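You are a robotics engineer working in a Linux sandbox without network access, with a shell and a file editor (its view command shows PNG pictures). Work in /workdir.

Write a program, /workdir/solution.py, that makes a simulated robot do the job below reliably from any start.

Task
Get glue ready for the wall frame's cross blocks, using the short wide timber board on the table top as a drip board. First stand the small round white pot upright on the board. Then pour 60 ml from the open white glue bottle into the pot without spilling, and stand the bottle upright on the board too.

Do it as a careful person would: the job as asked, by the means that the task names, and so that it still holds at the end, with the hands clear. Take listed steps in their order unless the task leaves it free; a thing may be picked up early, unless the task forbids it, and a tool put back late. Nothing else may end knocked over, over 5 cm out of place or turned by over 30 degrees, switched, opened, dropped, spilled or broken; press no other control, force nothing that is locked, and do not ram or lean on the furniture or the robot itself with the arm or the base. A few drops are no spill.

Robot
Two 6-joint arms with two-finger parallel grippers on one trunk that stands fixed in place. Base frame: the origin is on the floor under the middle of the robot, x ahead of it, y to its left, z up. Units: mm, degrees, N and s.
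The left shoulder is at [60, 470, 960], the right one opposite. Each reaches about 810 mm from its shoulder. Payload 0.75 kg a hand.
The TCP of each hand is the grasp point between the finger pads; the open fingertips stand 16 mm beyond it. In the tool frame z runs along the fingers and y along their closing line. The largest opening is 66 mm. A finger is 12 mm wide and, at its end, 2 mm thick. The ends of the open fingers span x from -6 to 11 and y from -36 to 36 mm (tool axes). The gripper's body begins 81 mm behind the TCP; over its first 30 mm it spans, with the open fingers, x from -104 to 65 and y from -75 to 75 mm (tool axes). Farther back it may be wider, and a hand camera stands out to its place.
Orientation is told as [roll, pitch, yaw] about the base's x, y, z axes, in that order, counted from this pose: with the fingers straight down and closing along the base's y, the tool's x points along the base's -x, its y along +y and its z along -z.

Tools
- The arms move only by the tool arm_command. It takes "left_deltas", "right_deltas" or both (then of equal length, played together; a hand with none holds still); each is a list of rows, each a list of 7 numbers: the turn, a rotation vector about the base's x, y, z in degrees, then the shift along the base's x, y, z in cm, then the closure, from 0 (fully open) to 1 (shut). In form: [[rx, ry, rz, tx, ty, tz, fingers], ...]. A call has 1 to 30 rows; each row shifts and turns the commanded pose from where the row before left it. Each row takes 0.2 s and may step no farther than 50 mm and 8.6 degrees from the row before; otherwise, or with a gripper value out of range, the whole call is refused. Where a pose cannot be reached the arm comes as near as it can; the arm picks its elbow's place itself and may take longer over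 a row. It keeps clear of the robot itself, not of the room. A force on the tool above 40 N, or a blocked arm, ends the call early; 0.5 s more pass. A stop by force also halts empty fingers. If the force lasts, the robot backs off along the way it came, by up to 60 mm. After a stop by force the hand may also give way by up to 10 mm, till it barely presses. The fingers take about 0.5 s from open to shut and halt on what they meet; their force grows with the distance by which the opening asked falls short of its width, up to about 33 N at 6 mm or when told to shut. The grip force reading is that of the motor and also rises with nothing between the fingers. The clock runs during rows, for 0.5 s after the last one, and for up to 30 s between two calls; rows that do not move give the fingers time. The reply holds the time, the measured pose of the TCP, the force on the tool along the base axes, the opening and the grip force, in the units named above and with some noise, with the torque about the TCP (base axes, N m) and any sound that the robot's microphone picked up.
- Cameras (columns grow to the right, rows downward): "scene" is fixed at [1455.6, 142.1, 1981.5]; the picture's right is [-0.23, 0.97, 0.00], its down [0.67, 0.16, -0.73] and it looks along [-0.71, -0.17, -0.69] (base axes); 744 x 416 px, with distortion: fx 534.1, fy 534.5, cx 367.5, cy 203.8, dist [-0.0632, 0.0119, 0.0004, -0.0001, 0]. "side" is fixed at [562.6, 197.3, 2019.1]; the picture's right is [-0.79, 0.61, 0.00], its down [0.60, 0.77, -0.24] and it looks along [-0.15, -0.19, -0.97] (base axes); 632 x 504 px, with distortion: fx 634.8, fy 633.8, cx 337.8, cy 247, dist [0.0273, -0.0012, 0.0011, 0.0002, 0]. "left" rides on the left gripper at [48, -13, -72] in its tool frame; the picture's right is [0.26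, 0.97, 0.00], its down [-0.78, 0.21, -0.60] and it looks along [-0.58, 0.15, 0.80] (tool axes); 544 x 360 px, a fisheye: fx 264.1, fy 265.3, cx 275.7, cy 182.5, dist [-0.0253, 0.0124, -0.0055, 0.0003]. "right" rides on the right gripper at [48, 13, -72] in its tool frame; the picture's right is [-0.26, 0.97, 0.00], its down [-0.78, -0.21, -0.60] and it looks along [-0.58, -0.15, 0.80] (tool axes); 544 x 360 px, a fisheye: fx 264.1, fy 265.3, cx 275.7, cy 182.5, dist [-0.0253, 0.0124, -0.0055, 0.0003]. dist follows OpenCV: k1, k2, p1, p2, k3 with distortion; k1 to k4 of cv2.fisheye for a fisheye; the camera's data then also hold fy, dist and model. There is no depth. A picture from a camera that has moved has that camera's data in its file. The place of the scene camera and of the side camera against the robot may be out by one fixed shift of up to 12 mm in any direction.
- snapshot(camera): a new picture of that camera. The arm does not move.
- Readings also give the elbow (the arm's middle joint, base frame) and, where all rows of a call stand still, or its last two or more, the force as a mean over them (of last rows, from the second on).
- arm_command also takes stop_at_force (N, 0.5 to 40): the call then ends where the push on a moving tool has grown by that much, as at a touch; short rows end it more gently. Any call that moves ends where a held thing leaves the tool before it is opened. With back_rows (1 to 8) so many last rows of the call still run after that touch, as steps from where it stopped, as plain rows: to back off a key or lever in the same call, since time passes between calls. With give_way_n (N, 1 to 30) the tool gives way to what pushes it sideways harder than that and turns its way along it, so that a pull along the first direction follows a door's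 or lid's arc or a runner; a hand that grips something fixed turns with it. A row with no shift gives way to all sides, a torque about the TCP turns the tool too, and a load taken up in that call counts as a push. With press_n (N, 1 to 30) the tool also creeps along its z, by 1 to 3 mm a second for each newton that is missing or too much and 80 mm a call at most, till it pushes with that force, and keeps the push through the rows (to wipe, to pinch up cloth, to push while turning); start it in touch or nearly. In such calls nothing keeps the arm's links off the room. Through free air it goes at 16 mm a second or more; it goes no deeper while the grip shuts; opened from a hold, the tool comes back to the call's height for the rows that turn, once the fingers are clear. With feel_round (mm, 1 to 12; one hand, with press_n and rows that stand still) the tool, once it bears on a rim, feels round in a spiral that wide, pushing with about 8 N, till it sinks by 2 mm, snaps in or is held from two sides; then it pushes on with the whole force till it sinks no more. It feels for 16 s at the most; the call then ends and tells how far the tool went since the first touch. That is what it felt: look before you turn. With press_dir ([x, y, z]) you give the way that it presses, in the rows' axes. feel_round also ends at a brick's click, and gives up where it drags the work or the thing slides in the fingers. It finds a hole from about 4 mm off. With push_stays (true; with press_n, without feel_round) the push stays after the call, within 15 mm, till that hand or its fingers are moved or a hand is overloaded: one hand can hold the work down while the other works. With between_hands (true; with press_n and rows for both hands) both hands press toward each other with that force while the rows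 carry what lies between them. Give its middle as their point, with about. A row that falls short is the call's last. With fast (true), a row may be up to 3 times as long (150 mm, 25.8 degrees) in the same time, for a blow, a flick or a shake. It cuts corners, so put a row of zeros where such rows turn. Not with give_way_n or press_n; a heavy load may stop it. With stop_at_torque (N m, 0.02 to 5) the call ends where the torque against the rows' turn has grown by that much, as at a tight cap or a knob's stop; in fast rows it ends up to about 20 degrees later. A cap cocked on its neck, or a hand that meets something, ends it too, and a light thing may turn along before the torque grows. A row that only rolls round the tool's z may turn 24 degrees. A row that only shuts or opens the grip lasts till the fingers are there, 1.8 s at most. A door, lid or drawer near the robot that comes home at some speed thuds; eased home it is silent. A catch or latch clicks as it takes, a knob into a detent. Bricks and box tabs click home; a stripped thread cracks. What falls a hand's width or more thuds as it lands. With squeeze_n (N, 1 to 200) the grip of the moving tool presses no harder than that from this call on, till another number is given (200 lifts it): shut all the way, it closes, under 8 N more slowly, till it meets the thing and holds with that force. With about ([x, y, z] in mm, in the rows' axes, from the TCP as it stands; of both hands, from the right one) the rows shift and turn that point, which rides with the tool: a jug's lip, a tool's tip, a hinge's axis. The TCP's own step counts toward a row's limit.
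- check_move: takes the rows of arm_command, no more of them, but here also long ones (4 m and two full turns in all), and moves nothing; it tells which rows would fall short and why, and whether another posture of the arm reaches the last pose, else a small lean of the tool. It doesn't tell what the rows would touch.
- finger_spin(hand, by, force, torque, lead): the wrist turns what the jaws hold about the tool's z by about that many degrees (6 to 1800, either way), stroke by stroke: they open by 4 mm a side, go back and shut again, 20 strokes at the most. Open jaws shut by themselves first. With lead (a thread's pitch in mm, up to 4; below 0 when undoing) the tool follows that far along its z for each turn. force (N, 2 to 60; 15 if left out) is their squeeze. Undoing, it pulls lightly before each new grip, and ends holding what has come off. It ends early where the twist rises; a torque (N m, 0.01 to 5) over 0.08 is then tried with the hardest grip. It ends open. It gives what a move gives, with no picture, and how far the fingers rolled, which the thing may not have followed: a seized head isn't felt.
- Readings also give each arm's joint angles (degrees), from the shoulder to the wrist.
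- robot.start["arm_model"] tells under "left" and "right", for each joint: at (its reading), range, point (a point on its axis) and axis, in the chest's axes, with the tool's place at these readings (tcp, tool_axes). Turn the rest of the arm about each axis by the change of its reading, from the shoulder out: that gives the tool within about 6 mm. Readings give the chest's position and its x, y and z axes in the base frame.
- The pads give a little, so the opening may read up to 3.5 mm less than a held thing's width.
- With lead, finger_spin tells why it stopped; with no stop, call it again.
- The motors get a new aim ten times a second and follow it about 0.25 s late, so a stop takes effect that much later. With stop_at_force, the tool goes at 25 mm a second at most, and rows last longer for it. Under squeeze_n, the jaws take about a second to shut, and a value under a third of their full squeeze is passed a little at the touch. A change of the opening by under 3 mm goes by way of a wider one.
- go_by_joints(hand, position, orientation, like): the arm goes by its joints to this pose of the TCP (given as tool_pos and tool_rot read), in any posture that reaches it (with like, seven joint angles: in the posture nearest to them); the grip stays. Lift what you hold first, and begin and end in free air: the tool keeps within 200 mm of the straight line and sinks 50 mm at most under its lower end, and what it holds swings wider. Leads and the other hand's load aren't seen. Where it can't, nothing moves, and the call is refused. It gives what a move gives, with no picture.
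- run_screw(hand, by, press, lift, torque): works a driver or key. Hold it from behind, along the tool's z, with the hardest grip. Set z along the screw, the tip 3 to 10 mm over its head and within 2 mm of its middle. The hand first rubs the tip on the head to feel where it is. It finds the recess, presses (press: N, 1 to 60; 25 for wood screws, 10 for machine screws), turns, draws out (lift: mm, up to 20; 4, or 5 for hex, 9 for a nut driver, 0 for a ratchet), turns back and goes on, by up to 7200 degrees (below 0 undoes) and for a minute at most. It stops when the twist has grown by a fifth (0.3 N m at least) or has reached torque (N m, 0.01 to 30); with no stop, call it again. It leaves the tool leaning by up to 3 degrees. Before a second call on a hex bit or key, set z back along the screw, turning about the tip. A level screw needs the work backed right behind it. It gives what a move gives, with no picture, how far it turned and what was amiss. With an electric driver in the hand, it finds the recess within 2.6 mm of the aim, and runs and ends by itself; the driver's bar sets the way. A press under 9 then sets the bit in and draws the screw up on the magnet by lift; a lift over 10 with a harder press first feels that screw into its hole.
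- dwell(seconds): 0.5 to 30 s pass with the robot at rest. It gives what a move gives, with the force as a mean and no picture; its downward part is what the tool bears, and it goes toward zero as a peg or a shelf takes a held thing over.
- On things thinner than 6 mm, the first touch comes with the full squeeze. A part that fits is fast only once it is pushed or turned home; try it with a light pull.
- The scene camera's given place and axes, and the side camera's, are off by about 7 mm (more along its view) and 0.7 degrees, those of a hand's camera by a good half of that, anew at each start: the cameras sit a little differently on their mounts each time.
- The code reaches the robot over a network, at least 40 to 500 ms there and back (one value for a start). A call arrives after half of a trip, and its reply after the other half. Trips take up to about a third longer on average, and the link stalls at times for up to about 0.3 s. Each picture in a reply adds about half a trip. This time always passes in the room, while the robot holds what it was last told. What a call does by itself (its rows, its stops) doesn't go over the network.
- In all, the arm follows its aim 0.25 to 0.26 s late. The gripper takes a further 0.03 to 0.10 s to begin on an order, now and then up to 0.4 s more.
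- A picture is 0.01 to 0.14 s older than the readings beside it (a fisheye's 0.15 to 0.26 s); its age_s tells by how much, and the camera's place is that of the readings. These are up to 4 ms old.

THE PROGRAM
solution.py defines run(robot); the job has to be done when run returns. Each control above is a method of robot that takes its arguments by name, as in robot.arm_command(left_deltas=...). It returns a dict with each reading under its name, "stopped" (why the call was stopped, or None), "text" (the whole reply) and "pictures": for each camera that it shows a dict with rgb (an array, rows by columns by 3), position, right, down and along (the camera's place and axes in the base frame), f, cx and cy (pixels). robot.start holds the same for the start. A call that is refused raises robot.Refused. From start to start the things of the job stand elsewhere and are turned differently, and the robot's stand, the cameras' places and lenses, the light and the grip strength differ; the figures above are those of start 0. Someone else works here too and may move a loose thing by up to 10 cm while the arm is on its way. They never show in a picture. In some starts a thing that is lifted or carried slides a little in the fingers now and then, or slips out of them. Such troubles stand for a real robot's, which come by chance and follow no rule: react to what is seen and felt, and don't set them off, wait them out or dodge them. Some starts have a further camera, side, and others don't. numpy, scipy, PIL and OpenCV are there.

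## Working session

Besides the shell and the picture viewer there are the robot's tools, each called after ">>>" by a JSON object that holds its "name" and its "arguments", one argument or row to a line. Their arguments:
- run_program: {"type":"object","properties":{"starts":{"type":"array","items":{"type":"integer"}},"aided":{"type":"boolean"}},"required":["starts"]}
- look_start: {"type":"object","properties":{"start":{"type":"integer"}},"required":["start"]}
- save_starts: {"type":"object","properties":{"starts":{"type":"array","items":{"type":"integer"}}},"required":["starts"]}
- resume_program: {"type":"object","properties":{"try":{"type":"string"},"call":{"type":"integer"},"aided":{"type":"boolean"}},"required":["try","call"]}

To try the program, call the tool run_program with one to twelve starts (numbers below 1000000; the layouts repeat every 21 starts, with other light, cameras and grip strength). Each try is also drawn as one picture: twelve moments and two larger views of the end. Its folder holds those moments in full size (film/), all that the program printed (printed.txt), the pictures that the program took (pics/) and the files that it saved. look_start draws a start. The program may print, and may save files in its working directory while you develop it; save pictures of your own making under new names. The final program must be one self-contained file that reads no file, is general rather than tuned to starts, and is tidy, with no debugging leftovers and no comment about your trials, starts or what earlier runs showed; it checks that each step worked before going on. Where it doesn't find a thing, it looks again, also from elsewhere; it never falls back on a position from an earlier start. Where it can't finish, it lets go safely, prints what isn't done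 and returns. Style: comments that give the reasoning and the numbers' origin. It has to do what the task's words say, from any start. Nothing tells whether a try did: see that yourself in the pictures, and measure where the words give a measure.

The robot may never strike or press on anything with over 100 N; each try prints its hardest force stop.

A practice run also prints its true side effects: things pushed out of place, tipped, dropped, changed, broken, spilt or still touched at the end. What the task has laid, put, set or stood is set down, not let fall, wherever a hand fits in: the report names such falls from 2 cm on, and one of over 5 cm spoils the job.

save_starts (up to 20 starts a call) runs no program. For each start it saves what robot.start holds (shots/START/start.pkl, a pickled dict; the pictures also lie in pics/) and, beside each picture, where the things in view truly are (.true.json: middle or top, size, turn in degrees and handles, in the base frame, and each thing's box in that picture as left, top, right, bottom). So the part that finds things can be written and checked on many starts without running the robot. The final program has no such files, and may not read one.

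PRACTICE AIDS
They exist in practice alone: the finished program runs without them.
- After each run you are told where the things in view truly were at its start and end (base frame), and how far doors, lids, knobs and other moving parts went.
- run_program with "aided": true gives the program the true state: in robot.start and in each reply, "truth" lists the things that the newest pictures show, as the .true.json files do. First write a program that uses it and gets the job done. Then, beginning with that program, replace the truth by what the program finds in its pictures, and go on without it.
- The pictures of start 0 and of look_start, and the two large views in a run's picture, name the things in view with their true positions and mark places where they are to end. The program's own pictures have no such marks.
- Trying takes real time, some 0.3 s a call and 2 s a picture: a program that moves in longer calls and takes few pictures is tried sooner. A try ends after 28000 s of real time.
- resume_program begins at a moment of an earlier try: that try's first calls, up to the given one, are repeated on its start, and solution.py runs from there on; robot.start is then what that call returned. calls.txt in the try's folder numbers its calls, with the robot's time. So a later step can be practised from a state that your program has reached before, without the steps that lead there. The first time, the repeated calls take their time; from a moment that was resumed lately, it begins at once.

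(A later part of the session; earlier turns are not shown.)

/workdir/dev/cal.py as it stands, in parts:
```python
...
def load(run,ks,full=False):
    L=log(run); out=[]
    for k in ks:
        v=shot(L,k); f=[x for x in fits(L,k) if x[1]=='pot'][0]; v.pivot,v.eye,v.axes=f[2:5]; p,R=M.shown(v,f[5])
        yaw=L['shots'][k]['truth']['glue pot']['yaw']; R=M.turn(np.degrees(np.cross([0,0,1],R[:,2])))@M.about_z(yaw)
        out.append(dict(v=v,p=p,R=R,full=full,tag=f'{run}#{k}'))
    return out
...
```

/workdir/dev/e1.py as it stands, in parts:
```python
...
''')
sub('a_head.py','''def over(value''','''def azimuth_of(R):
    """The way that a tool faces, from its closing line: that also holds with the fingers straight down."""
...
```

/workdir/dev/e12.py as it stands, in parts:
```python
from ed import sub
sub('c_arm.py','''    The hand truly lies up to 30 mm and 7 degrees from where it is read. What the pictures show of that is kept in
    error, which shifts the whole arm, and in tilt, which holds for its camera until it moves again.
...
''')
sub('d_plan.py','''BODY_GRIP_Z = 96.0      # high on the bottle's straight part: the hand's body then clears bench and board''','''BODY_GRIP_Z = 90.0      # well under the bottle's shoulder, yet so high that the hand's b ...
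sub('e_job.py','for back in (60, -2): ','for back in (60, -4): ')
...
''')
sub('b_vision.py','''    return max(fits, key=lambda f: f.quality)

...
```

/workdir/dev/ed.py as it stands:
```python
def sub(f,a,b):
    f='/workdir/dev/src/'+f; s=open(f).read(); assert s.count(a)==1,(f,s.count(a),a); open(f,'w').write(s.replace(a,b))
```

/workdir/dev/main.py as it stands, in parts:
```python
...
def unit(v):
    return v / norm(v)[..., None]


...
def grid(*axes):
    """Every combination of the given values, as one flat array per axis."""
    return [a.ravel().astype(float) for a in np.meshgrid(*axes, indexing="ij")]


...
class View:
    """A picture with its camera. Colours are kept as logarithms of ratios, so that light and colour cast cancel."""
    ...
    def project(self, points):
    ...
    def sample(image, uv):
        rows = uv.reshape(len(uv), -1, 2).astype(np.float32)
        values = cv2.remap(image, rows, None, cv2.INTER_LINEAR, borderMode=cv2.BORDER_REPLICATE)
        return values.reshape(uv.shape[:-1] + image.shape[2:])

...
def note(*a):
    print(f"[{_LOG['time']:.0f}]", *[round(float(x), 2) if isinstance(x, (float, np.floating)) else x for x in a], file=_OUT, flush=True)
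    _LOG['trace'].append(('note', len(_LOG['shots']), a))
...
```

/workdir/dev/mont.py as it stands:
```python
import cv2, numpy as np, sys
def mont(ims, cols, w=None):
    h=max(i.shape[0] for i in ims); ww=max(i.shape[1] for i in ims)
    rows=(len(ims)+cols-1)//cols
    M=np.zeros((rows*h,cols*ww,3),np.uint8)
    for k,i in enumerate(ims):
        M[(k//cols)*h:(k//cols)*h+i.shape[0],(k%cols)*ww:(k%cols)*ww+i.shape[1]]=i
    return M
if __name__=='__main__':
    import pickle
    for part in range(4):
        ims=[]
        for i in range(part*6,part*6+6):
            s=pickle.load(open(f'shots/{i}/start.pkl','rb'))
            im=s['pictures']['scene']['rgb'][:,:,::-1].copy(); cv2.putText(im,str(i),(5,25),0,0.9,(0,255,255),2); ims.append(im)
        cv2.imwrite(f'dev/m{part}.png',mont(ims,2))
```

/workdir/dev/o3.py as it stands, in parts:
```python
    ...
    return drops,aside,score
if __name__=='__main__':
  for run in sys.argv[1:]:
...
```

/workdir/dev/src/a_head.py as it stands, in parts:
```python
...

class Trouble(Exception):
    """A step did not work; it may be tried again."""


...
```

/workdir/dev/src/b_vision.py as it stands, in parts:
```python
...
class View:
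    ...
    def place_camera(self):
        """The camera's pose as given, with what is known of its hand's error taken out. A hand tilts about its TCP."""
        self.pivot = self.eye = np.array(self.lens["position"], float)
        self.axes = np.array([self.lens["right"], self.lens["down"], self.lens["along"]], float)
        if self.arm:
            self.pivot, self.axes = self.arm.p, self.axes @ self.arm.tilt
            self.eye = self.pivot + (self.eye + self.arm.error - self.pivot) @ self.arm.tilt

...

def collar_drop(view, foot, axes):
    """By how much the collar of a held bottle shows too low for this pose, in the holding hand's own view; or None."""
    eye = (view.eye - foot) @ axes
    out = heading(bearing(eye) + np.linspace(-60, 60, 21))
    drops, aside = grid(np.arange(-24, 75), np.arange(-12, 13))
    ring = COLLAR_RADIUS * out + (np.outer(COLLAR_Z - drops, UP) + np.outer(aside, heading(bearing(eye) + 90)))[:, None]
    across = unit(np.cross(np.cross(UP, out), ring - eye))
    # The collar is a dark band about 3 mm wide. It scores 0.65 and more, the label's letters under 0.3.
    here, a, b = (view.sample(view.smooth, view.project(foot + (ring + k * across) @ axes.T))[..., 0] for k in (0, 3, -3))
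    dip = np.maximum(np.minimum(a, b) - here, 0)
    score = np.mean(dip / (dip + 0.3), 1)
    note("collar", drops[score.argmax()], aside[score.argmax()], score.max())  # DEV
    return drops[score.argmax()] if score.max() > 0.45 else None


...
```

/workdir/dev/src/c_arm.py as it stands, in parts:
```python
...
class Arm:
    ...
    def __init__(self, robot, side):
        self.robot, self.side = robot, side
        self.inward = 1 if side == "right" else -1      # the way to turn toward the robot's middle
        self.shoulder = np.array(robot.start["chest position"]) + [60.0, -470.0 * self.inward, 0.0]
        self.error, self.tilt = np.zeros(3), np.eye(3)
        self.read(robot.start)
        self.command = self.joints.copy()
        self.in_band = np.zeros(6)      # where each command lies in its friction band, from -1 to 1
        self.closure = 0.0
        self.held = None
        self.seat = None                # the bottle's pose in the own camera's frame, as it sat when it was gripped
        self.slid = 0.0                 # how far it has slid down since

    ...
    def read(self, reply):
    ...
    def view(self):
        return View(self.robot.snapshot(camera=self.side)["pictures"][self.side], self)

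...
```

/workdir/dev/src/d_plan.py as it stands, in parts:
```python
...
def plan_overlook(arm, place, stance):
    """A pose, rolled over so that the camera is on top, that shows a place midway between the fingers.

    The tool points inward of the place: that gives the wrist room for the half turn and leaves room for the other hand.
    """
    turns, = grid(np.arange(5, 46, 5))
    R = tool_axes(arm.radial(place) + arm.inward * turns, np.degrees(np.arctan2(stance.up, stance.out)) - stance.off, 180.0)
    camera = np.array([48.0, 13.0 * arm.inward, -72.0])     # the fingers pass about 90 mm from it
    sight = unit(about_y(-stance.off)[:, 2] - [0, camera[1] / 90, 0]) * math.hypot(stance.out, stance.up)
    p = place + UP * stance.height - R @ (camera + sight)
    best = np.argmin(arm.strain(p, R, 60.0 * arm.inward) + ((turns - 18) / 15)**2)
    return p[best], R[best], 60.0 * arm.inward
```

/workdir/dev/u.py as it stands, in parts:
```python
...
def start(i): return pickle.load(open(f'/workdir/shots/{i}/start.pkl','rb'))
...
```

```bash
cd /workdir/dev; cat u.py; cat build.py; cat hook.py 2>/dev/null | head -80; ls; ls ../runs | tail -20
```

```text
import sys; sys.path.insert(0,'/workdir/dev')
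import main as M, cv2, numpy as np, pickle, json, glob, time
from mont import mont
np.set_printoptions(precision=1,suppress=True,linewidth=200)
COL=[(255,0,0),(0,255,255),(0,255,0),(0,0,255),(255,0,255)]
NAME={'pot':'glue pot','bottle':'glue bottle','board':'dusty timber offcut'}
TH={'pot':M.POT,'bottle':M.BOTTLE,'board':M.BOARD}
def truth(i):
    th={}
    for f in glob.glob(f'/workdir/shots/{i}/pics/*.true.json'):
        for t in json.load(open(f))['things']: th[t['name']]=t
    return th
def start(i): return pickle.load(open(f'/workdir/shots/{i}/start.pkl','rb'))
def tp(t): return np.array([t['centre'][0],t['centre'][1],t['foot_top_z'][0]]),M.about_z(t['yaw'])
def overlay(view,items,size=400,txt='',pad=12,dots=True):
    uvs=[M.contour_pixels(view,sh,p,R) for sh,p,R in items]
    uv=np.vstack([u[1] for u in uvs]); lo=np.maximum(uv.min(0)-pad,0); hi=np.minimum(uv.max(0)+pad,view.size); c=(lo+hi)/2; k=size/max((hi-lo).max(),20)
    A=np.array([[k,0,size/2-k*c[0]],[0,k,size/2-k*c[1]]])
    im=cv2.warpAffine(view.lens['rgb'][:,:,::-1].copy(),A,(size,size),flags=cv2.INTER_CUBIC)
    for _,u,n,kinds in uvs if dots else []:
        for a,b,kd in zip(u,n,kinds):
            a=np.clip(A@[*a,1],-999,2999); cv2.circle(im,(int(a[0]*16),int(a[1]*16)),16,COL[kd],-1,cv2.LINE_AA,4)
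    cv2.putText(im,txt,(3,14),0,0.5,(0,255,255),1,cv2.LINE_AA)
    return im
def log(run):
    return pickle.load(open(f'/workdir/runs/{run}/log.pkl','rb'))
class FakeArm:
    def __init__(s,p): s.p=p; s.error=np.zeros(3); s.tilt=np.eye(3); s.levelled=False
def shot(L,k):
    s=L['shots'][k]; pic=dict(s['pic']); pic['rgb']=cv2.imdecode(pic['rgb'],1)
    return M.View(pic,FakeArm(np.array(s['r'][s['cam']+'_tool_pos'])) if s['cam'] in('left','right') else None)
def fits(L,k):
    return [(e[2],e[3],e[4],e[5],e[6],M.Fit(*e[7])) for e in L['trace'] if e[0]=='fit' and e[1]==k]
def drawn(L,k,size=400,full=False,dots=True):
    v=shot(L,k); im=v.lens['rgb'][:,:,::-1].copy(); UV=[]
    for e in L['trace']:
        if e[0]=='fit' and e[1]==k:
            v.pivot,v.eye,v.axes=e[4:7]; F=M.Fit(*e[7]); pv=e[8] if len(e)>8 and e[8] is not None else v.pivot
            _,uv,n,kinds=M.contour_pixels(v,TH[e[3]],pv+F.tilt@(F.foot-pv),F.tilt@F.axes); UV.append((uv,kinds))
    if full or not UV: A=np.array([[size/im.shape[0],0,0],[0,size/im.shape[0],0.]]); W=int(size*im.shape[1]/im.shape[0])
    else:
        uv=np.clip(UV[-1][0],0,v.size); lo=uv.min(0)-25; hi=uv.max(0)+25; c=(lo+hi)/2; s=size/(hi-lo).max(); A=np.array([[s,0,size/2-s*c[0]],[0,s,size/2-s*c[1]]]); W=size
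    im=cv2.warpAffine(im,A,(W,size),flags=cv2.INTER_CUBIC)
    for uv,kinds in UV if dots else []:
        for a,kd in zip(uv,kinds):
            a=np.clip(A@[*a,1],-999,2999); cv2.circle(im,(int(a[0]*16),int(a[1]*16)),14,COL[kd],-1,cv2.LINE_AA,4)
    cv2.putText(im,str(k),(3,14),0,0.5,(0,255,255),1,cv2.LINE_AA)
    return im
import sys,glob,re
src=''.join(open(f).read() for f in sorted(glob.glob('/workdir/dev/src/*.py')))
open('/workdir/dev/main.py','w').write(src+'\n'+open('/workdir/dev/hook.py').read())
final=''.join(l for l in src.splitlines(True) if not l.rstrip().endswith('# DEV'))
mode=sys.argv[1] if len(sys.argv)>1 else ''
if mode=='dev': open('/workdir/solution.py','w').write(open('/workdir/dev/main.py').read())
if mode=='final': open('/workdir/solution.py','w').write(final)

# ---- development only
import pickle as _pk, sys as _sys
np.set_printoptions(precision=1, suppress=True, linewidth=200)
_LOG = dict(shots=[], trace=[], truth={}, time=0.0)
_OUT = _sys.stdout
def note(*a):
    print(f"[{_LOG['time']:.0f}]", *[round(float(x), 2) if isinstance(x, (float, np.floating)) else x for x in a], file=_OUT, flush=True)
    _LOG['trace'].append(('note', len(_LOG['shots']), a))
def trace(*a):
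    _LOG['trace'].append(tuple({k: v for k, v in x.items() if k not in ('pictures', 'text', 'truth')} if isinstance(x, dict) else x for x in a))
def true(thing):
    t = _LOG['truth'].get({'pot': 'glue pot', 'bottle': 'glue bottle', 'board': 'dusty timber offcut'}[thing.name])
    if not t: return np.zeros(3), 0.0, 0.0
    return np.array([*t['centre'][:2], t['foot_top_z'][0]]), t['yaw'], t['tilt']
def judge(tag, thing, view, f, pivot=None):
    p, yaw, tilt = true(thing)
    _LOG['trace'].append(('fit', len(_LOG['shots']) - 1, tag, thing.name, view.pivot, view.eye, view.axes, tuple(f), pivot))
    note(tag, thing.name, '#%d' % (len(_LOG['shots']) - 1), 'q', f.quality, 'err', f.foot - p, 'yaw', '' if thing is POT else wrap(bearing(f.axes[:, 0]) - yaw, 180.), 'tilt', turn_of(f.tilt)[:2])
class _Proxy:
    def __init__(s, robot):
        s.r = robot; s.start = robot.start; s.Refused = robot.Refused; s.take(robot.start); s.last = robot.start
    def take(s, r):
        for t in r.get('truth', []): _LOG['truth'][t['name']] = t
        if 'time' in r: _LOG['time'] = r['time']; s.last = r
        for c, p in r.get('pictures', {}).items():
            q = dict(p); q['rgb'] = cv2.imencode('.png', p['rgb'])[1]
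            _LOG['shots'].append(dict(cam=c, pic=q, truth=dict(_LOG['truth']), r={k: v for k, v in s.last.items() if k not in ('pictures', 'text', 'truth', 'arm_model')}))
        extra = [l for l in r.get('text', '').split('\n') if not l.startswith(('left_', 'right_', 'chest', 'time', 'stop')) and l and 'joints allow' not in l] if 'time' in r else []
        if extra: note('TEXT', extra)
        return r
    def __getattr__(s, name):
        return lambda **kw: s.take(getattr(s.r, name)(**kw))
if 'run' in globals():
    _run = run
    def run(robot):
        global _OUT
        _OUT = open('notes.txt', 'w')
        try: _run(_Proxy(robot))
        except Trouble as t: print('TROUBLE', t); note('TROUBLE', str(t))
        finally: _pk.dump(_LOG, open('log.pkl', 'wb'))
__pycache__
build.py
cal.py
d1.py
draw.py
e1.py
e10.py
e11.py
e12.py
e13.py
e2.py
e3.py
e4.py
e5.py
e6.py
e7.py
e8.py
e9.py
ed.py
f1.py
fake.py
hook.py
inhand.py
lagstat.py
lay.py
lib.py
list.py
m0.png
m1.png
m2.png
m2.py
m3.png
main.py
main_old.py
mb.png
mont.py
ms.png
mv.py
mv2.py
n.sh
o1.py
o2.py
o3.py
o4.py
o5.py
o6.py
own.py
p1.py
pp.sh
r1.txt
r2.txt
reach.py
reg.py
reg2.py
s1.py
s1.txt
sh.py
showlog.py
sink.py
sink2.py
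src
src_bak3
src_bak4
src_bak5
t.py
t2.py
t3.py
t4.py
t5.py
tr.py
u.py
v.png
v2.png
vision.py
w.png
z.py
021_start20
021_start3
021_start4
021_start7
022_start1
022_start15
022_start19
022_start3
023_start10
023_start8
024_start10
024_start11
024_start16
024_start17
025_start1
025_start10
025_start11
025_start15
025_start3
025_start6
```

```bash
cd /workdir/dev; python3 build.py; cat > g1.py <<'E'
from u import *
from scipy.spatial.transform import Rotation
ims=[]
for i,side in [(0,'left'),(1,'right'),(10,'left'),(6,'left')]:
    s=start(i); pic=s['pictures'][side]; v=M.View(pic)
    p=np.array(s[side+'_tool_pos']); R=Rotation.from_euler('xyz',s[side+'_tool_rot'],degrees=True).as_matrix()@M.FINGERS_DOWN
    print(i,side,(v.eye-p)@R, s[side+'_gripper_width'])
    im=cv2.resize(np.clip((pic['rgb'][:,:,::-1]/255.)**0.6*255,0,255).astype(np.uint8),None,fx=2,fy=2,interpolation=cv2.INTER_CUBIC)
    for y in (-36,-33,33,36):
        for x in (-6,6,11):
            for z in (16,):
                uv=v.project(p+R@np.array([x,y,z],float))*2+0.5
                cv2.circle(im,(int(uv[0]),int(uv[1])),2,(0,0,255) if x==6 else (0,255,0),-1)
    ims.append(im[100:520,160:960])
cv2.imwrite('v.png',np.vstack([np.hstack(ims[:2]),np.hstack(ims[2:])]))
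E
python3 g1.py
```

```text
0 left [ 48.1 -12.5 -71.6] 66.1
1 right [ 47.2  11.8 -70.6] 66.1
10 left [ 48.4 -12.  -71.4] 66.1
6 left [ 49.  -13.  -71.3] 66.0
```

View /workdir/dev/v.png

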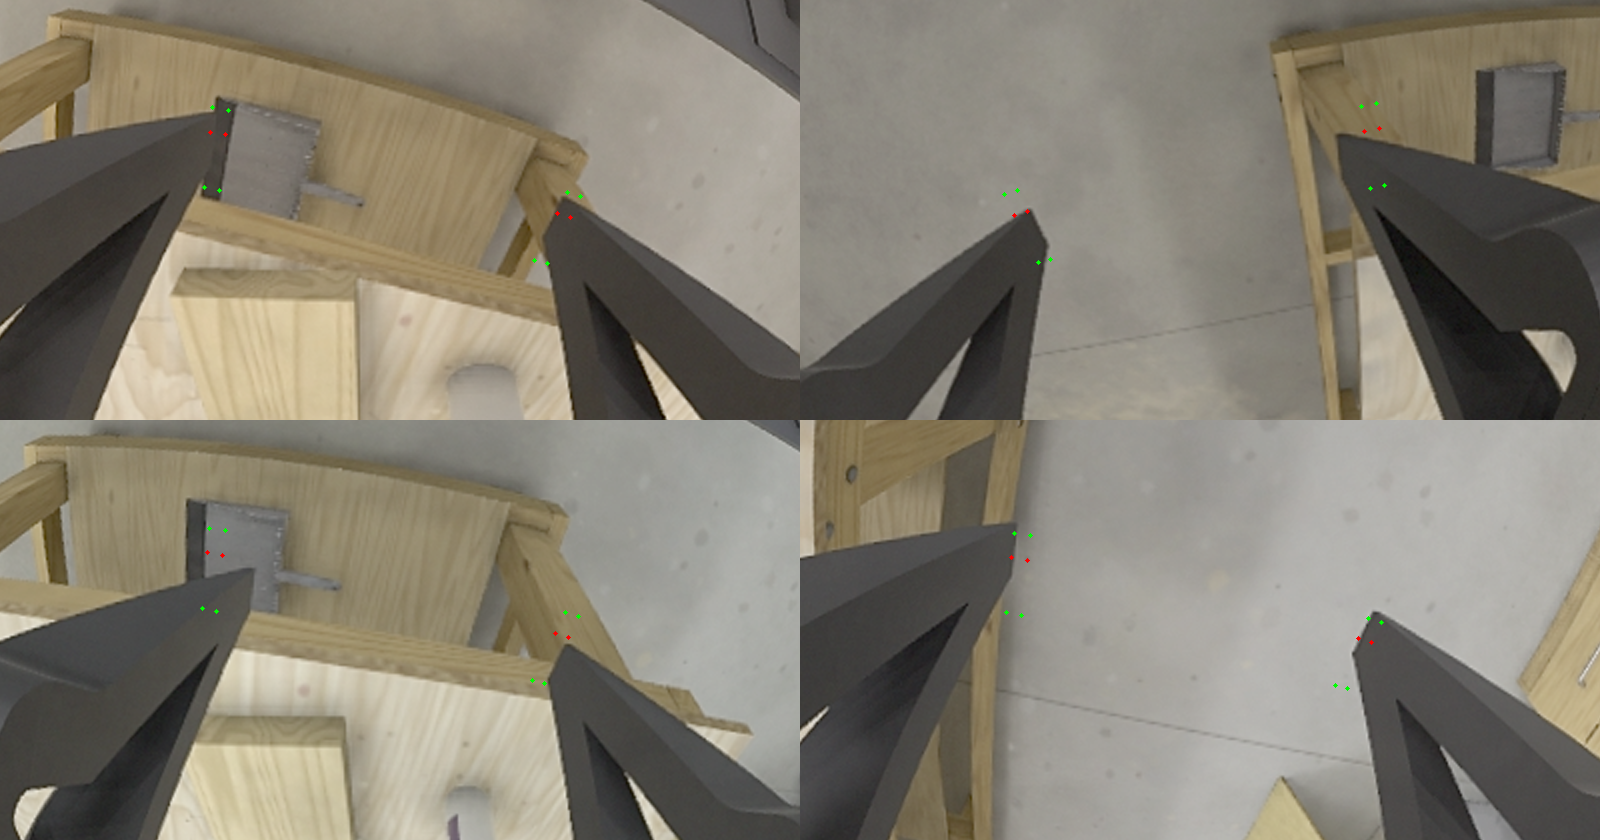

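```bash
cd /workdir/dev; cat > g2.py <<'E'
from u import *
from scipy.spatial.transform import Rotation
from scipy.optimize import minimize
D=[]
for i in range(40):
    s=start(i)
    for side in ('left','right'):
        v=M.View(s['pictures'][side])
        p=np.array(s[side+'_tool_pos']); R=Rotation.from_euler('xyz',s[side+'_tool_rot'],degrees=True).as_matrix()@M.FINGERS_DOWN
        v.lens={k:x for k,x in v.lens.items() if k!='rgb'}; v.light=np.ascontiguousarray(v.layers[...,0]); v.layers=v.smooth=v.gain=v.timber=v.free=None
        D.append((i,side,v,p,R))
def edges(g):
    xt,xb,yi,yo,xt2,yo2,xb2,yi2=g
    lines=[((xt2,yo2,-8),(xt,yo,16),10),((xt,yi,16),(xb,yi,16),4),((xb,yi,16),(xb2,yi2,-8),10)]
    P=[];T=[]
    for sg in (1,-1):
        for a,b,n in lines:
            a=np.array(a,float)*[1,sg,1];b=np.array(b,float)*[1,sg,1]
            t=(np.arange(n)+.5)/n
            P.append(a+t[:,None]*(b-a));T.append(np.tile(M.unit(b-a)*sg,(n,1)))
    return np.vstack(P),np.vstack(T)
def score(d,g,shifts,w=1.5):
    i,side,v,p,R=d
    P,T=edges(g)
    uv0=v.project(p+P@R.T); al=M.unit(v.project(p+(P+.5*T)@R.T)-uv0); n=al[:,::-1]*[-1,1]
    uv=v.project(p+(P-shifts[:,None])@R.T)
    st=v.sample(v.light,uv+w*n)-v.sample(v.light,uv-w*n)
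    return np.tanh(st/1.0).mean(1)
if __name__=='__main__':
    g=np.array([10,2,34,36,10,44,-4,33.])
    coarse=np.stack(M.grid(np.arange(-14,15,1.),np.arange(-10,11,1.),np.arange(-18,19,2.)),-1)
    fine=np.stack(M.grid(*[np.arange(-1,1.01,.25)]*2,np.arange(-2,2.1,.5)),-1)
    S=np.zeros((80,3))
    for it in range(6):
        sc=[]
        for k,d in enumerate(D):
            if it<2:
                s=score(d,g,coarse,4 if it==0 else 2.5); S[k]=coarse[s.argmax()]
            s=score(d,g,S[k]+fine,3 if it==0 else 1.5); S[k]+=fine[s.argmax()]; sc.append(s.max())
        print(it,np.round(np.percentile(sc,[0,10,50,100]),2)*100,S.mean(0),S.std(0),flush=True)
        sub=list(range(0,80,3))
        f=lambda g:-np.mean([score(D[k],g,S[k][None],[4,2.5,1.5,1.5,1.5,1.5][it])[0] for k in sub])
        g=minimize(f,g,method='Powell',options=dict(maxfev=300,direc=np.eye(8)*.5)).x; print(g,f(g),flush=True)
    pickle.dump((g,S,sc),open('g2.pkl','wb'))
    for d,s,c in zip(D,S,sc): print(d[0],d[1],s,round(float(c),2))
E
time python3 g2.py
```

```text
0 [46. 52. 59. 68.] [4.  0.6 4.1] [ 4.3  3.  10.6]
[10.  -1.3 34.3 37.1 11.6 40.7 -2.4 33.5] -0.66382927
1 [36. 40. 47. 64.] [4.2 0.6 4.6] [ 4.3  3.1 10.5]
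[10.4 -0.8 34.3 35.9 12.8 39.6 -4.3 34.1] -0.61235136
2 [39. 46. 52. 67.] [4.2 0.6 5.1] [ 4.1  3.1 10.9]
[10.4 -0.6 34.2 35.6 13.1 39.2 -4.7 34.6] -0.5384516
3 [40. 48. 55. 69.] [4.3 0.7 5.1] [ 4.1  3.  10.9]
[10.6 -0.6 34.2 35.2 13.4 38.7 -5.3 34.8] -0.5546712
4 [42. 48. 55. 70.] [4.3 0.7 5. ] [ 4.1  3.1 10.6]
[10.6 -0.6 34.2 35.2 13.5 38.6 -5.5 35. ] -0.55997694
5 [42. 48. 55. 71.] [4.2 0.7 4.9] [ 4.1  3.1 10.6]
[10.7 -0.4 34.1 35.1 13.8 38.  -6.1 35.3] -0.56539834
0 left [ 5.   2.  24.5] 0.66
0 right [ 0.8  4.5 -0.5] 0.54
1 left [ 8.   0.2 -2. ] 0.58
1 right [13.8  3.2 14. ] 0.64
2 left [ 6.8 -2.5 -3.5] 0.44
2 right [-5.2  0.2  4. ] 0.54
3 left [ 1.5 -1.5 -7. ] 0.49
3 right [-1.2 -6.   4.5] 0.6
4 left [ 6.5  5.2 15. ] 0.68
4 right [ 4.8  4.8 -6. ] 0.56
5 left [ 4.5  0.8 -0.5] 0.49
5 right [10.5 -2.  18.5] 0.61
6 left [-3.   1.5  0. ] 0.51
6 right [ 0.8 -1.5  3.5] 0.61
7 left [ 7.2 -2.2 19.5] 0.63
7 right [ 7.   3.5 22. ] 0.63
8 left [3.8 0.8 3.5] 0.49
8 right [-2.8 -3.5  3. ] 0.52
9 left [ 8.8  4.2 14. ] 0.62
9 right [ 7.2  0.8 19.5] 0.58
10 left [ 9.5 -6.  -8.5] 0.49
10 right [5.  2.5 0. ] 0.54
11 left [ 4.5  5.2 22.5] 0.66
11 right [ 7.2  3.  -0.5] 0.54
12 left [-1.8  0.8 -5.5] 0.58
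12 right [ 6.5  0.5 21. ] 0.64
13 left [ 5.8  2.  -4. ] 0.52
13 right [ 8.5 -2.  19. ] 0.67
14 left [ 4.5 -4.  20.5] 0.6
14 right [1.8 0.  1.5] 0.54
15 left [ 4.8  1.8 -4.5] 0.53
15 right [ 3.   0.5 -1.5] 0.57
16 left [ 3.2  6.  22. ] 0.62
16 right [ 0.  -1.2 -0.5] 0.59
17 left [ 2.5 -2.5  0.5] 0.54
17 right [0.5 2.5 2.5] 0.54
18 left [ 3.  -2.5 -5. ] 0.57
18 right [ 2.  -3.8  4. ] 0.48
19 left [ 2.2 -1.  -4. ] 0.42
19 right [ 3.   6.8 -6. ] 0.49
20 left [ 9.5  2.5 22. ] 0.62
20 right [-1.2  0.5  2. ] 0.53
21 left [ 7.  -5.5 21.5] 0.54
21 right [ 5.5  2.5 -1.5] 0.48
22 left [ 2.5  8.5 -6.5] 0.53
22 right [2.2 0.8 1. ] 0.55
23 left [ 8.5  5.2 20. ] 0.63
23 right [10.   4.  -7.5] 0.51
24 left [-8.8  6.8  1.5] 0.6
24 right [ 8.8 -2.  13.5] 0.71
25 left [ 7.  -0.2 20. ] 0.64
25 right [ 1.5 -2.2  0.5] 0.56
26 left [ 2.2  0.  -4.5] 0.54
26 right [ 7.2  0.8 -4.5] 0.54
27 left [ 6.5 -3.2 -7.5] 0.48
27 right [ 8.8  2.5 -7.5] 0.55
28 left [ 1.8 -0.8 -4.5] 0.46
28 right [ 4.2 -0.5 -3. ] 0.59
29 left [10.8  3.5 13.5] 0.67
29 right [5.8 1.  0. ] 0.52
30 left [ 2.  -1.  -2.5] 0.51
30 right [-2.5  1.  -2.5] 0.6
31 left [ 2.2  0.8 22. ] 0.61
31 right [ 4.2 -1.8 -1. ] 0.56
32 left [ 4.5  2.2 -3. ] 0.51
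32 right [ 1.2  1.2 -2.5] 0.52
33 left [ 3.5  0.  19.5] 0.63
33 right [-1.5  1.2 -2. ] 0.58
34 left [11.8  0.5 20.5] 0.59
34 right [2.  0.8 5. ] 0.46
35 left [ 3.8  1.8 -4.5] 0.56
35 right [10.2 -4.2 19. ] 0.65
36 left [-0.8  5.5 -1.5] 0.55
36 right [1.2 5.  1. ] 0.48
37 left [ 2.8 -3.  -5.5] 0.54
37 right [ 4.5  0.5 -4. ] 0.47
38 left [ 7.5 -3.8 19. ] 0.52
38 right [10.2  3.2 21.5] 0.62
39 left [  3.2  -1.8 -10.5] 0.57
39 right [ 7.5 -1.  19.5] 0.62
real	0m37.772s
user	0m33.942s
sys	0m4.166s
```

```bash
cd /workdir/dev; cat > g3.py <<'E'
from g2 import *
g,S,sc=pickle.load(open('g2.pkl','rb'))
ims=[]
for k in [0,1,2,3,4,20,12,38]:
    i,side,v,p,R=D[k]; pic=start(i)['pictures'][side]
    im=cv2.resize(np.clip((pic['rgb'][:,:,::-1]/255.)**0.6*255,0,255).astype(np.uint8),None,fx=2,fy=2,interpolation=cv2.INTER_CUBIC)
    P,T=edges(g)
    for uv in v.project(p+(P-S[k])@R.T)*2+.5: cv2.circle(im,(int(uv[0]),int(uv[1])),2,(0,0,255),-1)
    cv2.putText(im,f'{i} {side} {S[k]}',(170,130),0,0.6,(0,255,255),1)
    ims.append(im[100:480,160:960])
cv2.imwrite('v.png',np.vstack([np.hstack(ims[j:j+2]) for j in range(0,8,2)]))
E
python3 g3.py
```

```text
(no output)
```

View /workdir/dev/v.png

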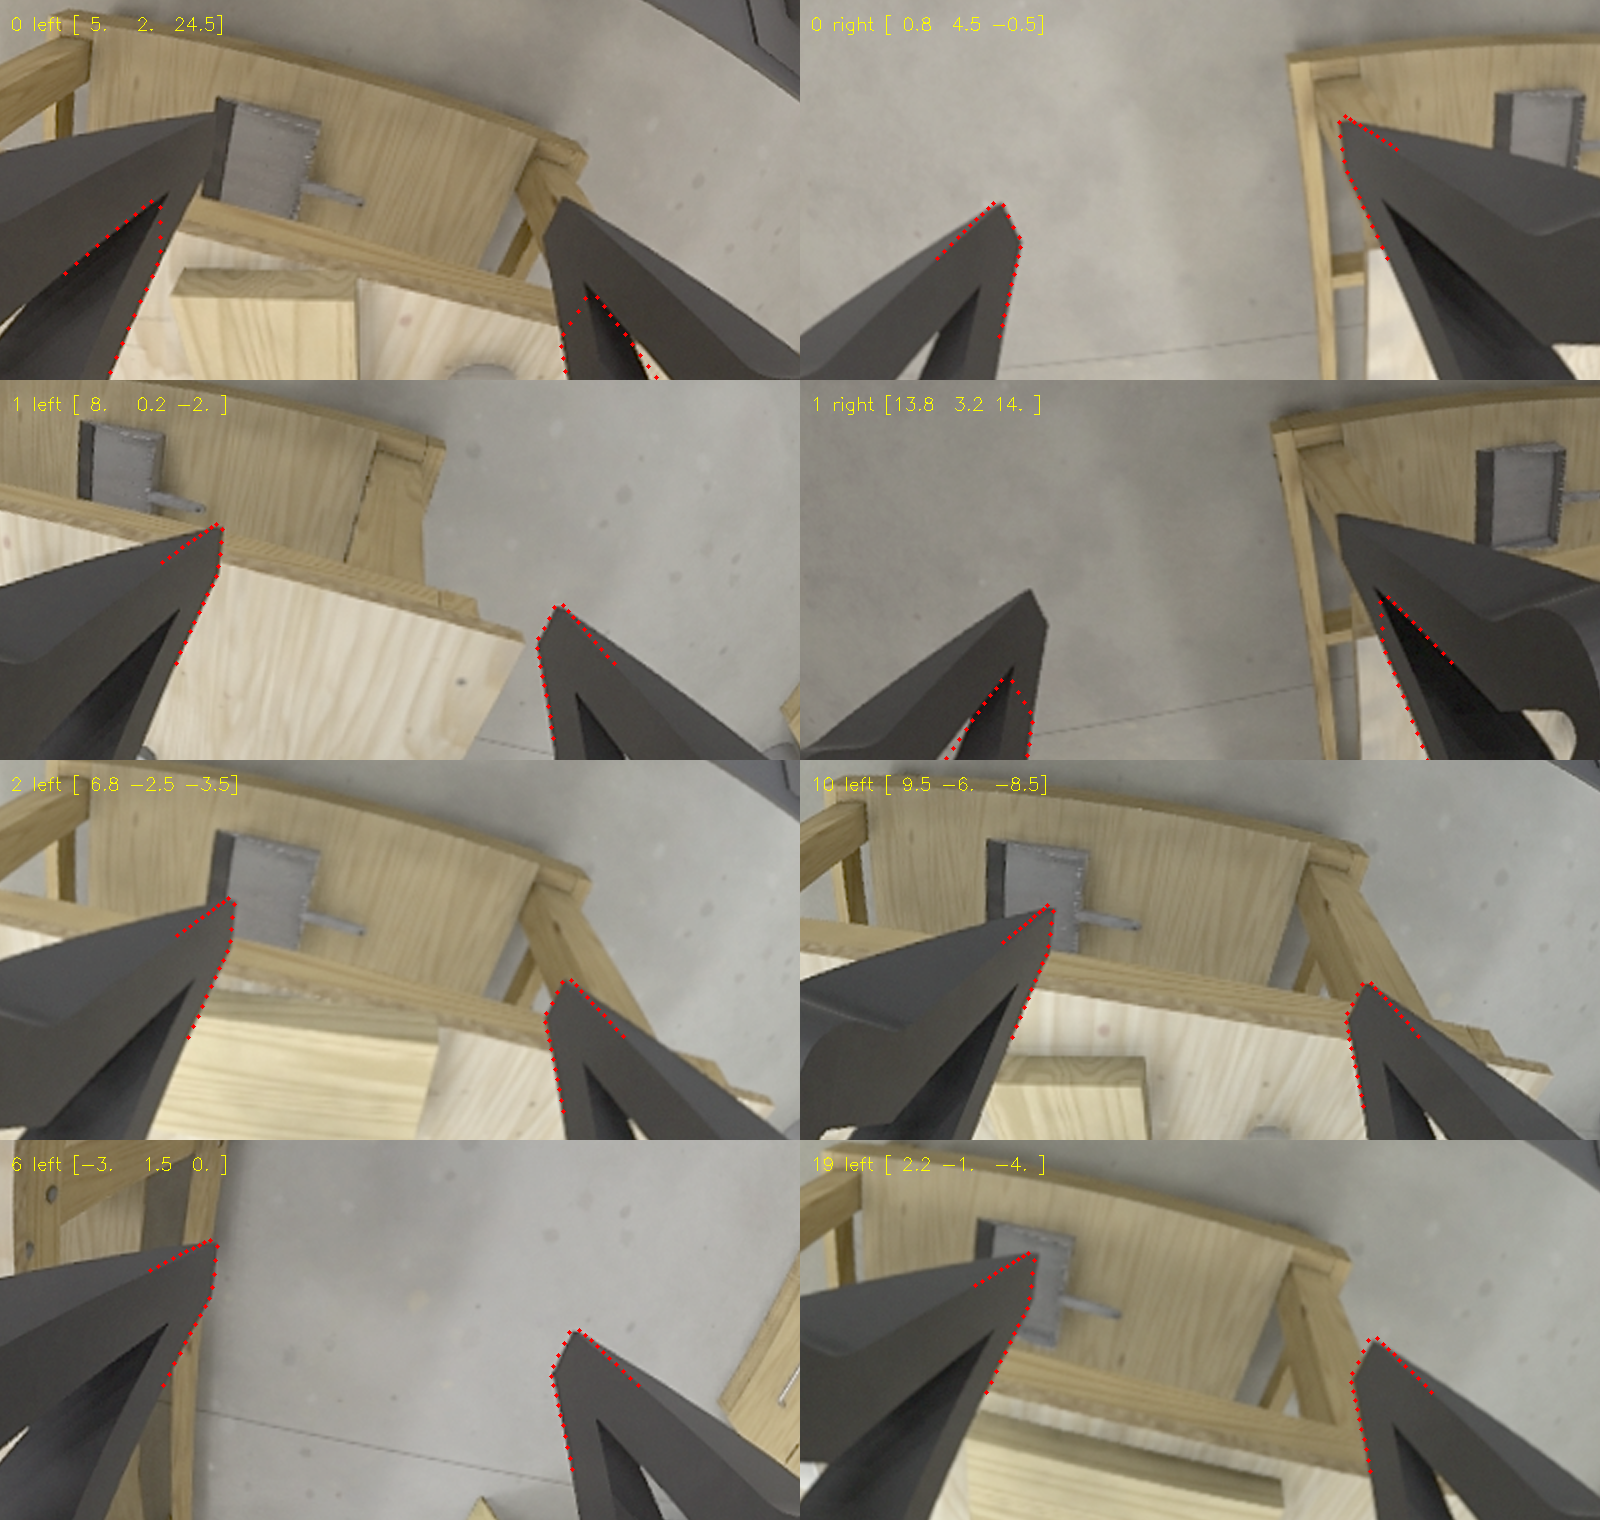

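```bash
cd /workdir/dev; sed -i 's/g=np.array(\[10,2,34,36,10,44,-4,33.\])/g=np.array([6,-5,33.5,35,11,47,-10,34.])/; s/np.arange(-18,19,2.)/np.arange(-16,13,2.)/' g2.py; python3 g2.py | head -100; python3 g3.py
```

```text
0 [62. 66. 72. 87.] [-2.   0.7 -0.3] [3.3 3.  4.1]
[  5.8  -5.8  33.5  34.4  10.3  47.  -10.8  34.3] -0.73476845
1 [46. 54. 60. 75.] [-2.8  0.7 -0. ] [3.3 3.  4.1]
[  5.8  -4.8  33.1  34.   10.1  47.4 -10.5  34.4] -0.7158552
2 [47. 57. 64. 79.] [-2.8  0.7 -0.2] [3.3 3.  4. ]
[  5.9  -4.1  33.   34.    9.9  47.4 -10.8  34.5] -0.660647
3 [48. 58. 65. 80.] [-2.8  0.6 -0.2] [3.3 3.  4. ]
[  6.   -4.   33.   34.    9.9  47.3 -11.7  34.8] -0.66352296
4 [49. 58. 65. 81.] [-2.8  0.7 -0.2] [3.3 3.  4. ]
[  6.   -4.   33.   34.    9.9  47.3 -11.7  34.9] -0.6639607
5 [49. 58. 65. 81.] [-2.8  0.7 -0.2] [3.3 3.  4. ]
[  6.   -4.   33.   34.    9.9  47.3 -11.7  34.9] -0.66402763
0 left [-5.   1.8  2. ] 0.6
0 right [-4.5  4.2  2.5] 0.68
1 left [2.5 0.5 1.5] 0.81
1 right [ 3.8  3.8 -9.5] 0.73
2 left [ 1. -2.  0.] 0.64
2 right [-10.5   0.    7. ] 0.65
3 left [-3.8 -1.2 -3.5] 0.56
3 right [-7.  -6.2  8. ] 0.73
4 left [-3.8  5.2 -7. ] 0.64
4 right [-0.8  4.2 -2.5] 0.72
5 left [-1.2  1.   2. ] 0.6
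5 right [ 0.8 -1.5 -5.5] 0.63
6 left [-8.5  1.8  3. ] 0.63
6 right [-4.8 -1.8  7. ] 0.78
7 left [-2.8 -2.8 -3.5] 0.65
7 right [-3.   4.5 -1.5] 0.68
8 left [-1.8  1.2  6.5] 0.68
8 right [-8.2 -3.8  5.5] 0.59
9 left [-1.2  4.  -8.5] 0.73
9 right [-2.8  1.2 -4.5] 0.63
10 left [ 3.8 -5.8 -5. ] 0.64
10 right [-0.8  2.   3.5] 0.69
11 left [-5.2  5.   0. ] 0.59
11 right [1.8 2.5 3. ] 0.72
12 left [-7.2  1.2 -2. ] 0.65
12 right [-3.8  1.  -2. ] 0.61
13 left [ 0.   2.5 -0.5] 0.66
13 right [-1.5 -1.5 -3.5] 0.65
14 left [-5.5 -4.8 -3. ] 0.62
14 right [-3.8 -0.2  4.5] 0.72
15 left [-1.   2.2 -1. ] 0.69
15 right [-2.5  0.2  2. ] 0.78
16 left [-6.8  5.8  0. ] 0.6
16 right [-5.8 -1.8  3. ] 0.7
17 left [-3.  -2.2  4. ] 0.68
17 right [-5.   2.2  5. ] 0.6
18 left [-2.2 -2.2 -1.5] 0.74
18 right [-3.8 -4.   7.5] 0.56
19 left [-3.2 -0.8 -1. ] 0.53
19 right [-2.5  6.2 -2.5] 0.63
20 left [-0.5  2.2 -1. ] 0.63
20 right [-6.8  0.   5. ] 0.64
21 left [-3.  -6.2 -3. ] 0.54
21 right [0.  2.2 1. ] 0.65
22 left [-3.   8.8 -3. ] 0.65
22 right [-3.2  0.5  3.5] 0.69
23 left [-1.2  5.2 -2.5] 0.53
23 right [ 4.8  3.8 -4. ] 0.7
24 left [-14.    6.8   4.5] 0.69
24 right [-1.2 -1.8 -8.5] 0.69
25 left [-3.  -1.  -2.5] 0.61
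25 right [-4.  -2.8  4. ] 0.67
26 left [-3.2  0.2 -1. ] 0.67
26 right [ 1.5  0.5 -1.5] 0.68
27 left [ 1. -3. -4.] 0.61
27 right [ 3.5  2.  -3.5] 0.76
28 left [-3.8 -0.2 -1. ] 0.57
28 right [-1.2 -0.8  0.5] 0.78
29 left [ 1.   3.2 -9.5] 0.64
29 right [0.  0.8 3. ] 0.66
30 left [-3.5 -0.5  1. ] 0.65
30 right [-8.   0.8  1. ] 0.7
31 left [-7.8  0.2 -1. ] 0.6
31 right [-1.2 -2.   2. ] 0.68
32 left [-1.   2.5  0.5] 0.68
32 right [-4.2  0.8  1.5] 0.65
33 left [-6.5 -0.5 -3. ] 0.66
33 right [-7.  1.  1.] 0.71
34 left [ 2.   0.2 -3.5] 0.63
34 right [-3.8  0.5  8. ] 0.58
35 left [-1.8  2.  -1. ] 0.72
35 right [ 0.5 -3.8 -3.5] 0.64
36 left [-6.2  5.8  2. ] 0.67
36 right [-4.2  4.5  4. ] 0.6
37 left [-2.8 -2.5 -1.5] 0.7
37 right [-1.2  0.2 -0.5] 0.55
38 left [-4.8 -1.8  0.5] 0.49
38 right [ 0.2  4.  -2. ] 0.61
39 left [-2.2 -1.2 -7. ] 0.74
39 right [-2.5 -0.5 -4. ] 0.58
```

View /workdir/dev/v.png

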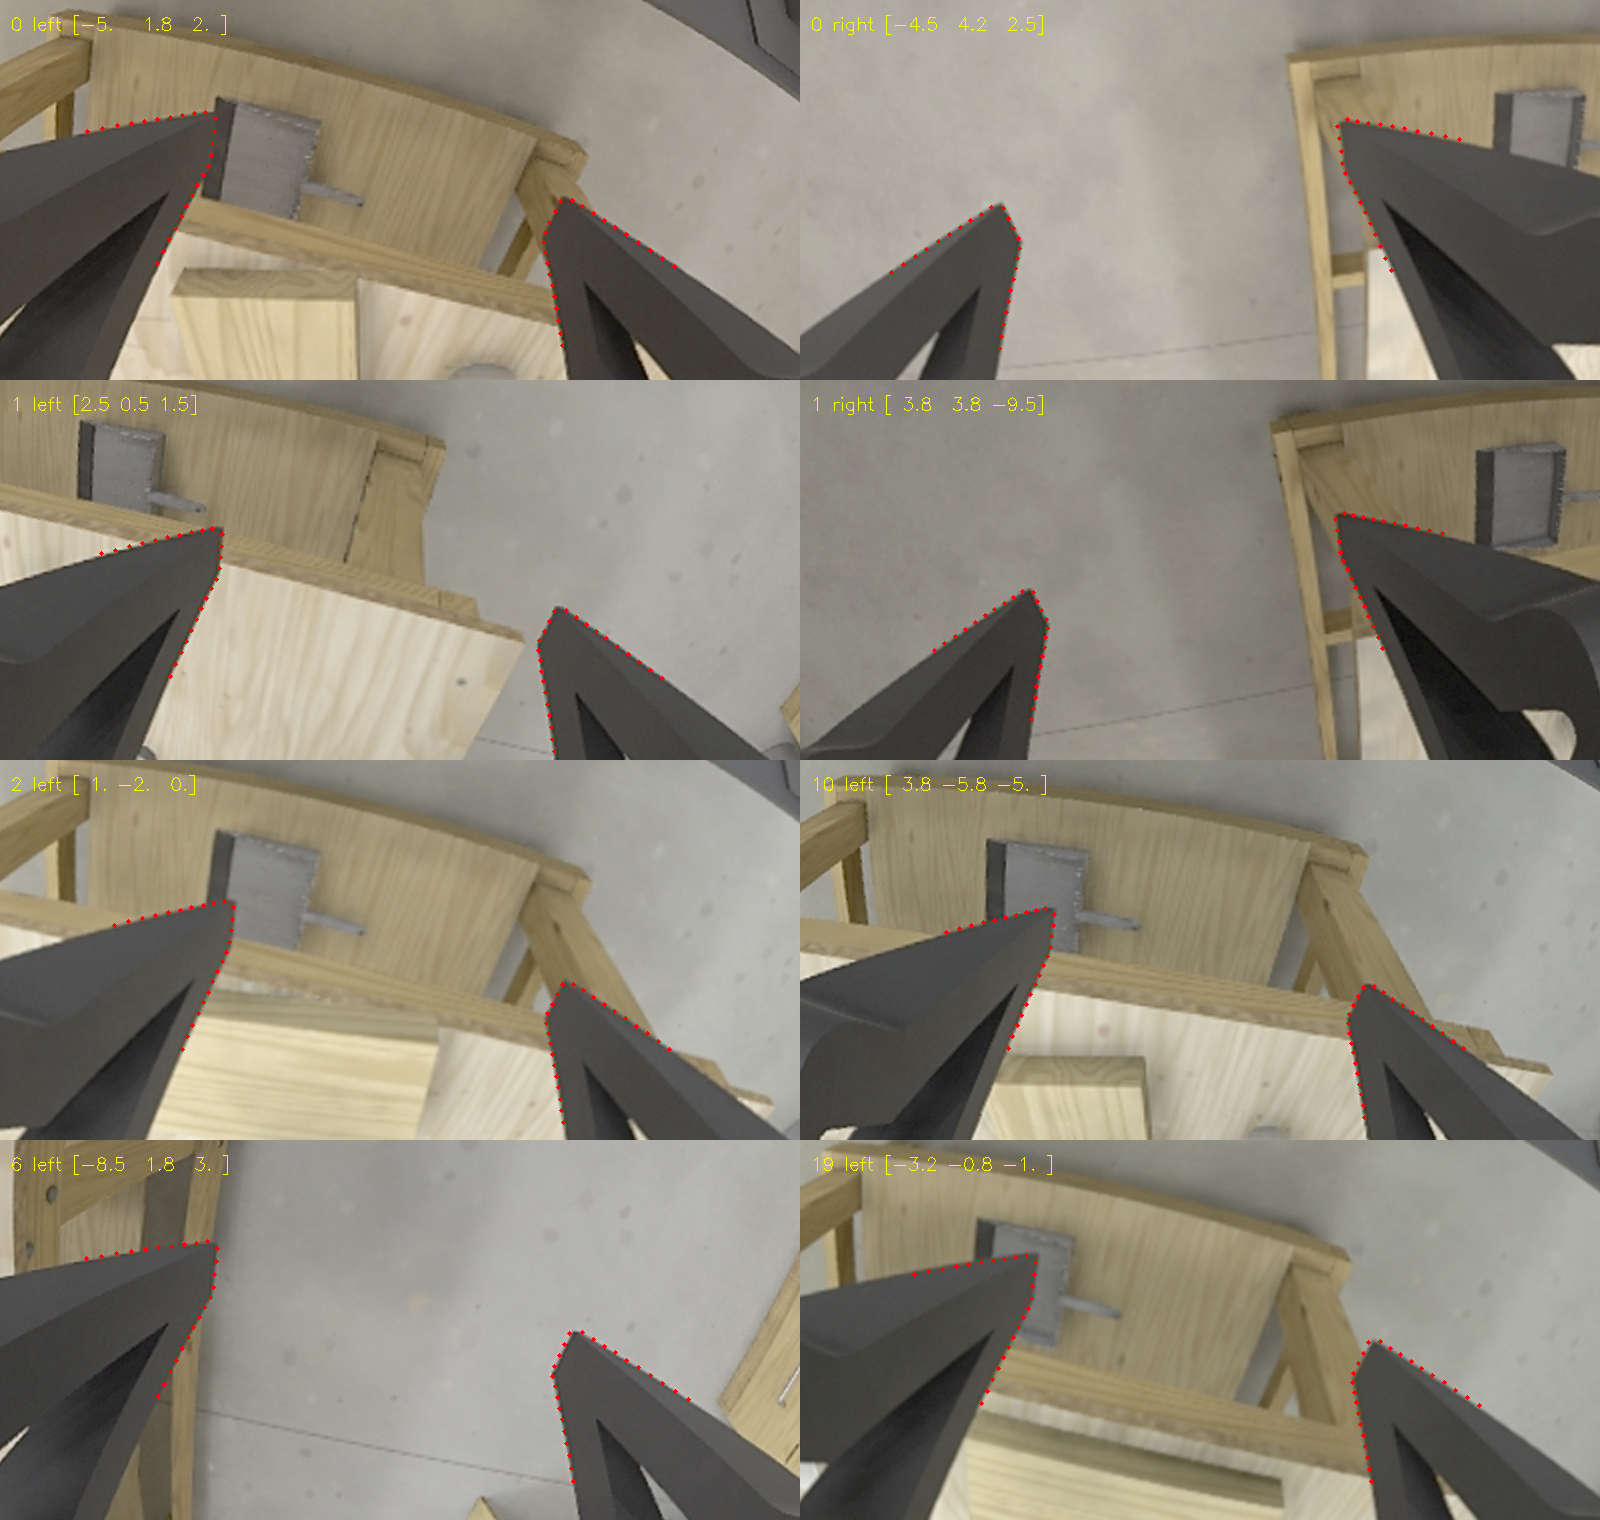

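```bash
cd /workdir/dev; rm -rf src_bak6; cp -r src src_bak6; python3 - <<'E'
from ed import sub
sub('b_vision.py','''def collar_drop(view, foot, axes):''','''def mount_error(view, p, R):
    """How far a hand's camera sits from its given place, in the tool's frame. The open fingertips show that to 1 mm."""
    corners = np.array([FINGER_OUTLINE, FINGER_OUTLINE[::-1] * [1, -1, 1]])
    edges = np.diff(corners, axis=1)
    points = p + (corners[:, :-1] + np.multiply.outer(np.linspace(0.1, 0.9, 8), edges)) @ R.T
    out = unit(view.project(points + 0.01 * edges @ R.T) - view.project(points))[..., ::-1] * [-1, 1]
    best = np.zeros(3)
    for step, pixels in ((2.0, 4.0), (0.4, 1.5)):
        shifts = best + step * np.stack(grid(*[np.arange(-7, 8)] * 3), -1)
        uv = view.project(points.reshape(-1, 3) - (shifts @ R.T)[:, None])
        outside, inside = (view.sample(view.layers, uv + k * out.reshape(-1, 2))[..., 0] for k in (pixels, -pixels))
        score = np.tanh(outside - inside).mean(1)
        best = shifts[score.argmax()]
    note("mount", best, score.max())  # DEV
    # The black fingers score 0.5 and more against floor and bench.
    return best if score.max() > 0.4 else np.zeros(3)


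def collar_drop(view, foot, axes):''')
sub('a_head.py','''

class Trouble(Exception):''','''# The last 24 mm of an open finger as its hand's camera sees them, in the tool's frame.
FINGER_OUTLINE = np.array([[12.7, 47.3, -8.0], [8.8, 33.7, 16.0], [-1.2, 33.0, 16.0], [-8.9, 35.0, -8.0]])


class Trouble(Exception):''')
sub('b_vision.py','self.eye = self.pivot + (self.eye + self.arm.error - self.pivot) @ self.arm.tilt','self.eye = self.pivot + (self.eye + self.arm.R @ self.arm.mount + self.arm.error - self.pivot) @ self.arm.tilt')
sub('c_arm.py','''        self.read(robot.start)
''','''        self.read(robot.start)
        self.mount = mount_error(View(robot.start["pictures"][side]), self.p, self.R)
''')
sub('d_plan.py','camera = np.array([48.0, 13.0 * arm.inward, -72.0])     # the fingers pass about 90 mm from it','camera = [48.0, 13.0 * arm.inward, -72.0] + arm.mount       # the fingers pass about 90 mm from it')
E
sed -i 's/s.levelled=False/s.levelled=False; s.R=np.eye(3); s.mount=np.zeros(3)/' u.py
python3 build.py; cat > g4.py <<'E'
from u import *
from scipy.spatial.transform import Rotation
g,S,sc=pickle.load(open('g2.pkl','rb'))
S=S+[2.8,0,0]; out=[]; SC=[]
M.note=lambda *a: SC.append(a[2])
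t=time.time()
for i in range(40):
    s=start(i)
    for side in ('left','right'):
        p=np.array(s[side+'_tool_pos']); R=Rotation.from_euler('xyz',s[side+'_tool_rot'],degrees=True).as_matrix()@M.FINGERS_DOWN
        out.append(M.mount_error(M.View(s['pictures'][side]),p,R))
out=np.array(out); d=out-S
print(d.mean(0),d.std(0),np.abs(d).max(0),out.mean(0),np.sort(SC)[:8]*100,(time.time()-t)/80)
print(out[::2].mean(0),out[1::2].mean(0))
E
python3 g4.py; sed -n 18,36p src/a_head.py
```

```text
[ 0.3 -0.  -1.1] [0.4 0.6 1. ] [2.7 3.  6. ] [ 0.3  0.6 -1.3] [46.7 49.5 51.7 51.9 52.4 53.4 53.8 54.2] 0.04302369654178619
[ 0.1  0.5 -2.5] [ 0.5  0.7 -0.1]
FLAT = np.array([1.0, 1.0, 0.0])
BENCH_Z = 900.0
DOSE_ML = 60.0

# Sizes of the things, measured in close pictures of them.
BOARD_SIZE = np.array([270.0, 140.0, 38.0])
POT_HEIGHT, POT_RIM, POT_FOOT, POT_WALL = 45.0, 42.0, 36.2, 1.4
POT_FLOOR, POT_FLOOR_RADIUS = 2.0, 33.4     # inside
BOTTLE_HALF = np.array([32.0, 22.5])        # half axes of the oval body
NECK_HALF = np.array([15.0, 10.6])          # half axes of the oval neck
SHOULDER_Z, NECK_Z, MOUTH_Z = 120.0, 148.0, 168.0
COLLAR_RADIUS, COLLAR_Z = 17.0, 150.0       # the round dark collar under the thread
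# The last 24 mm of an open finger as its hand's camera sees them, in the tool's frame.
FINGER_OUTLINE = np.array([[12.7, 47.3, -8.0], [8.8, 33.7, 16.0], [-1.2, 33.0, 16.0], [-8.9, 35.0, -8.0]])


class Trouble(Exception):
    """A step did not work; it may be tried again."""
```

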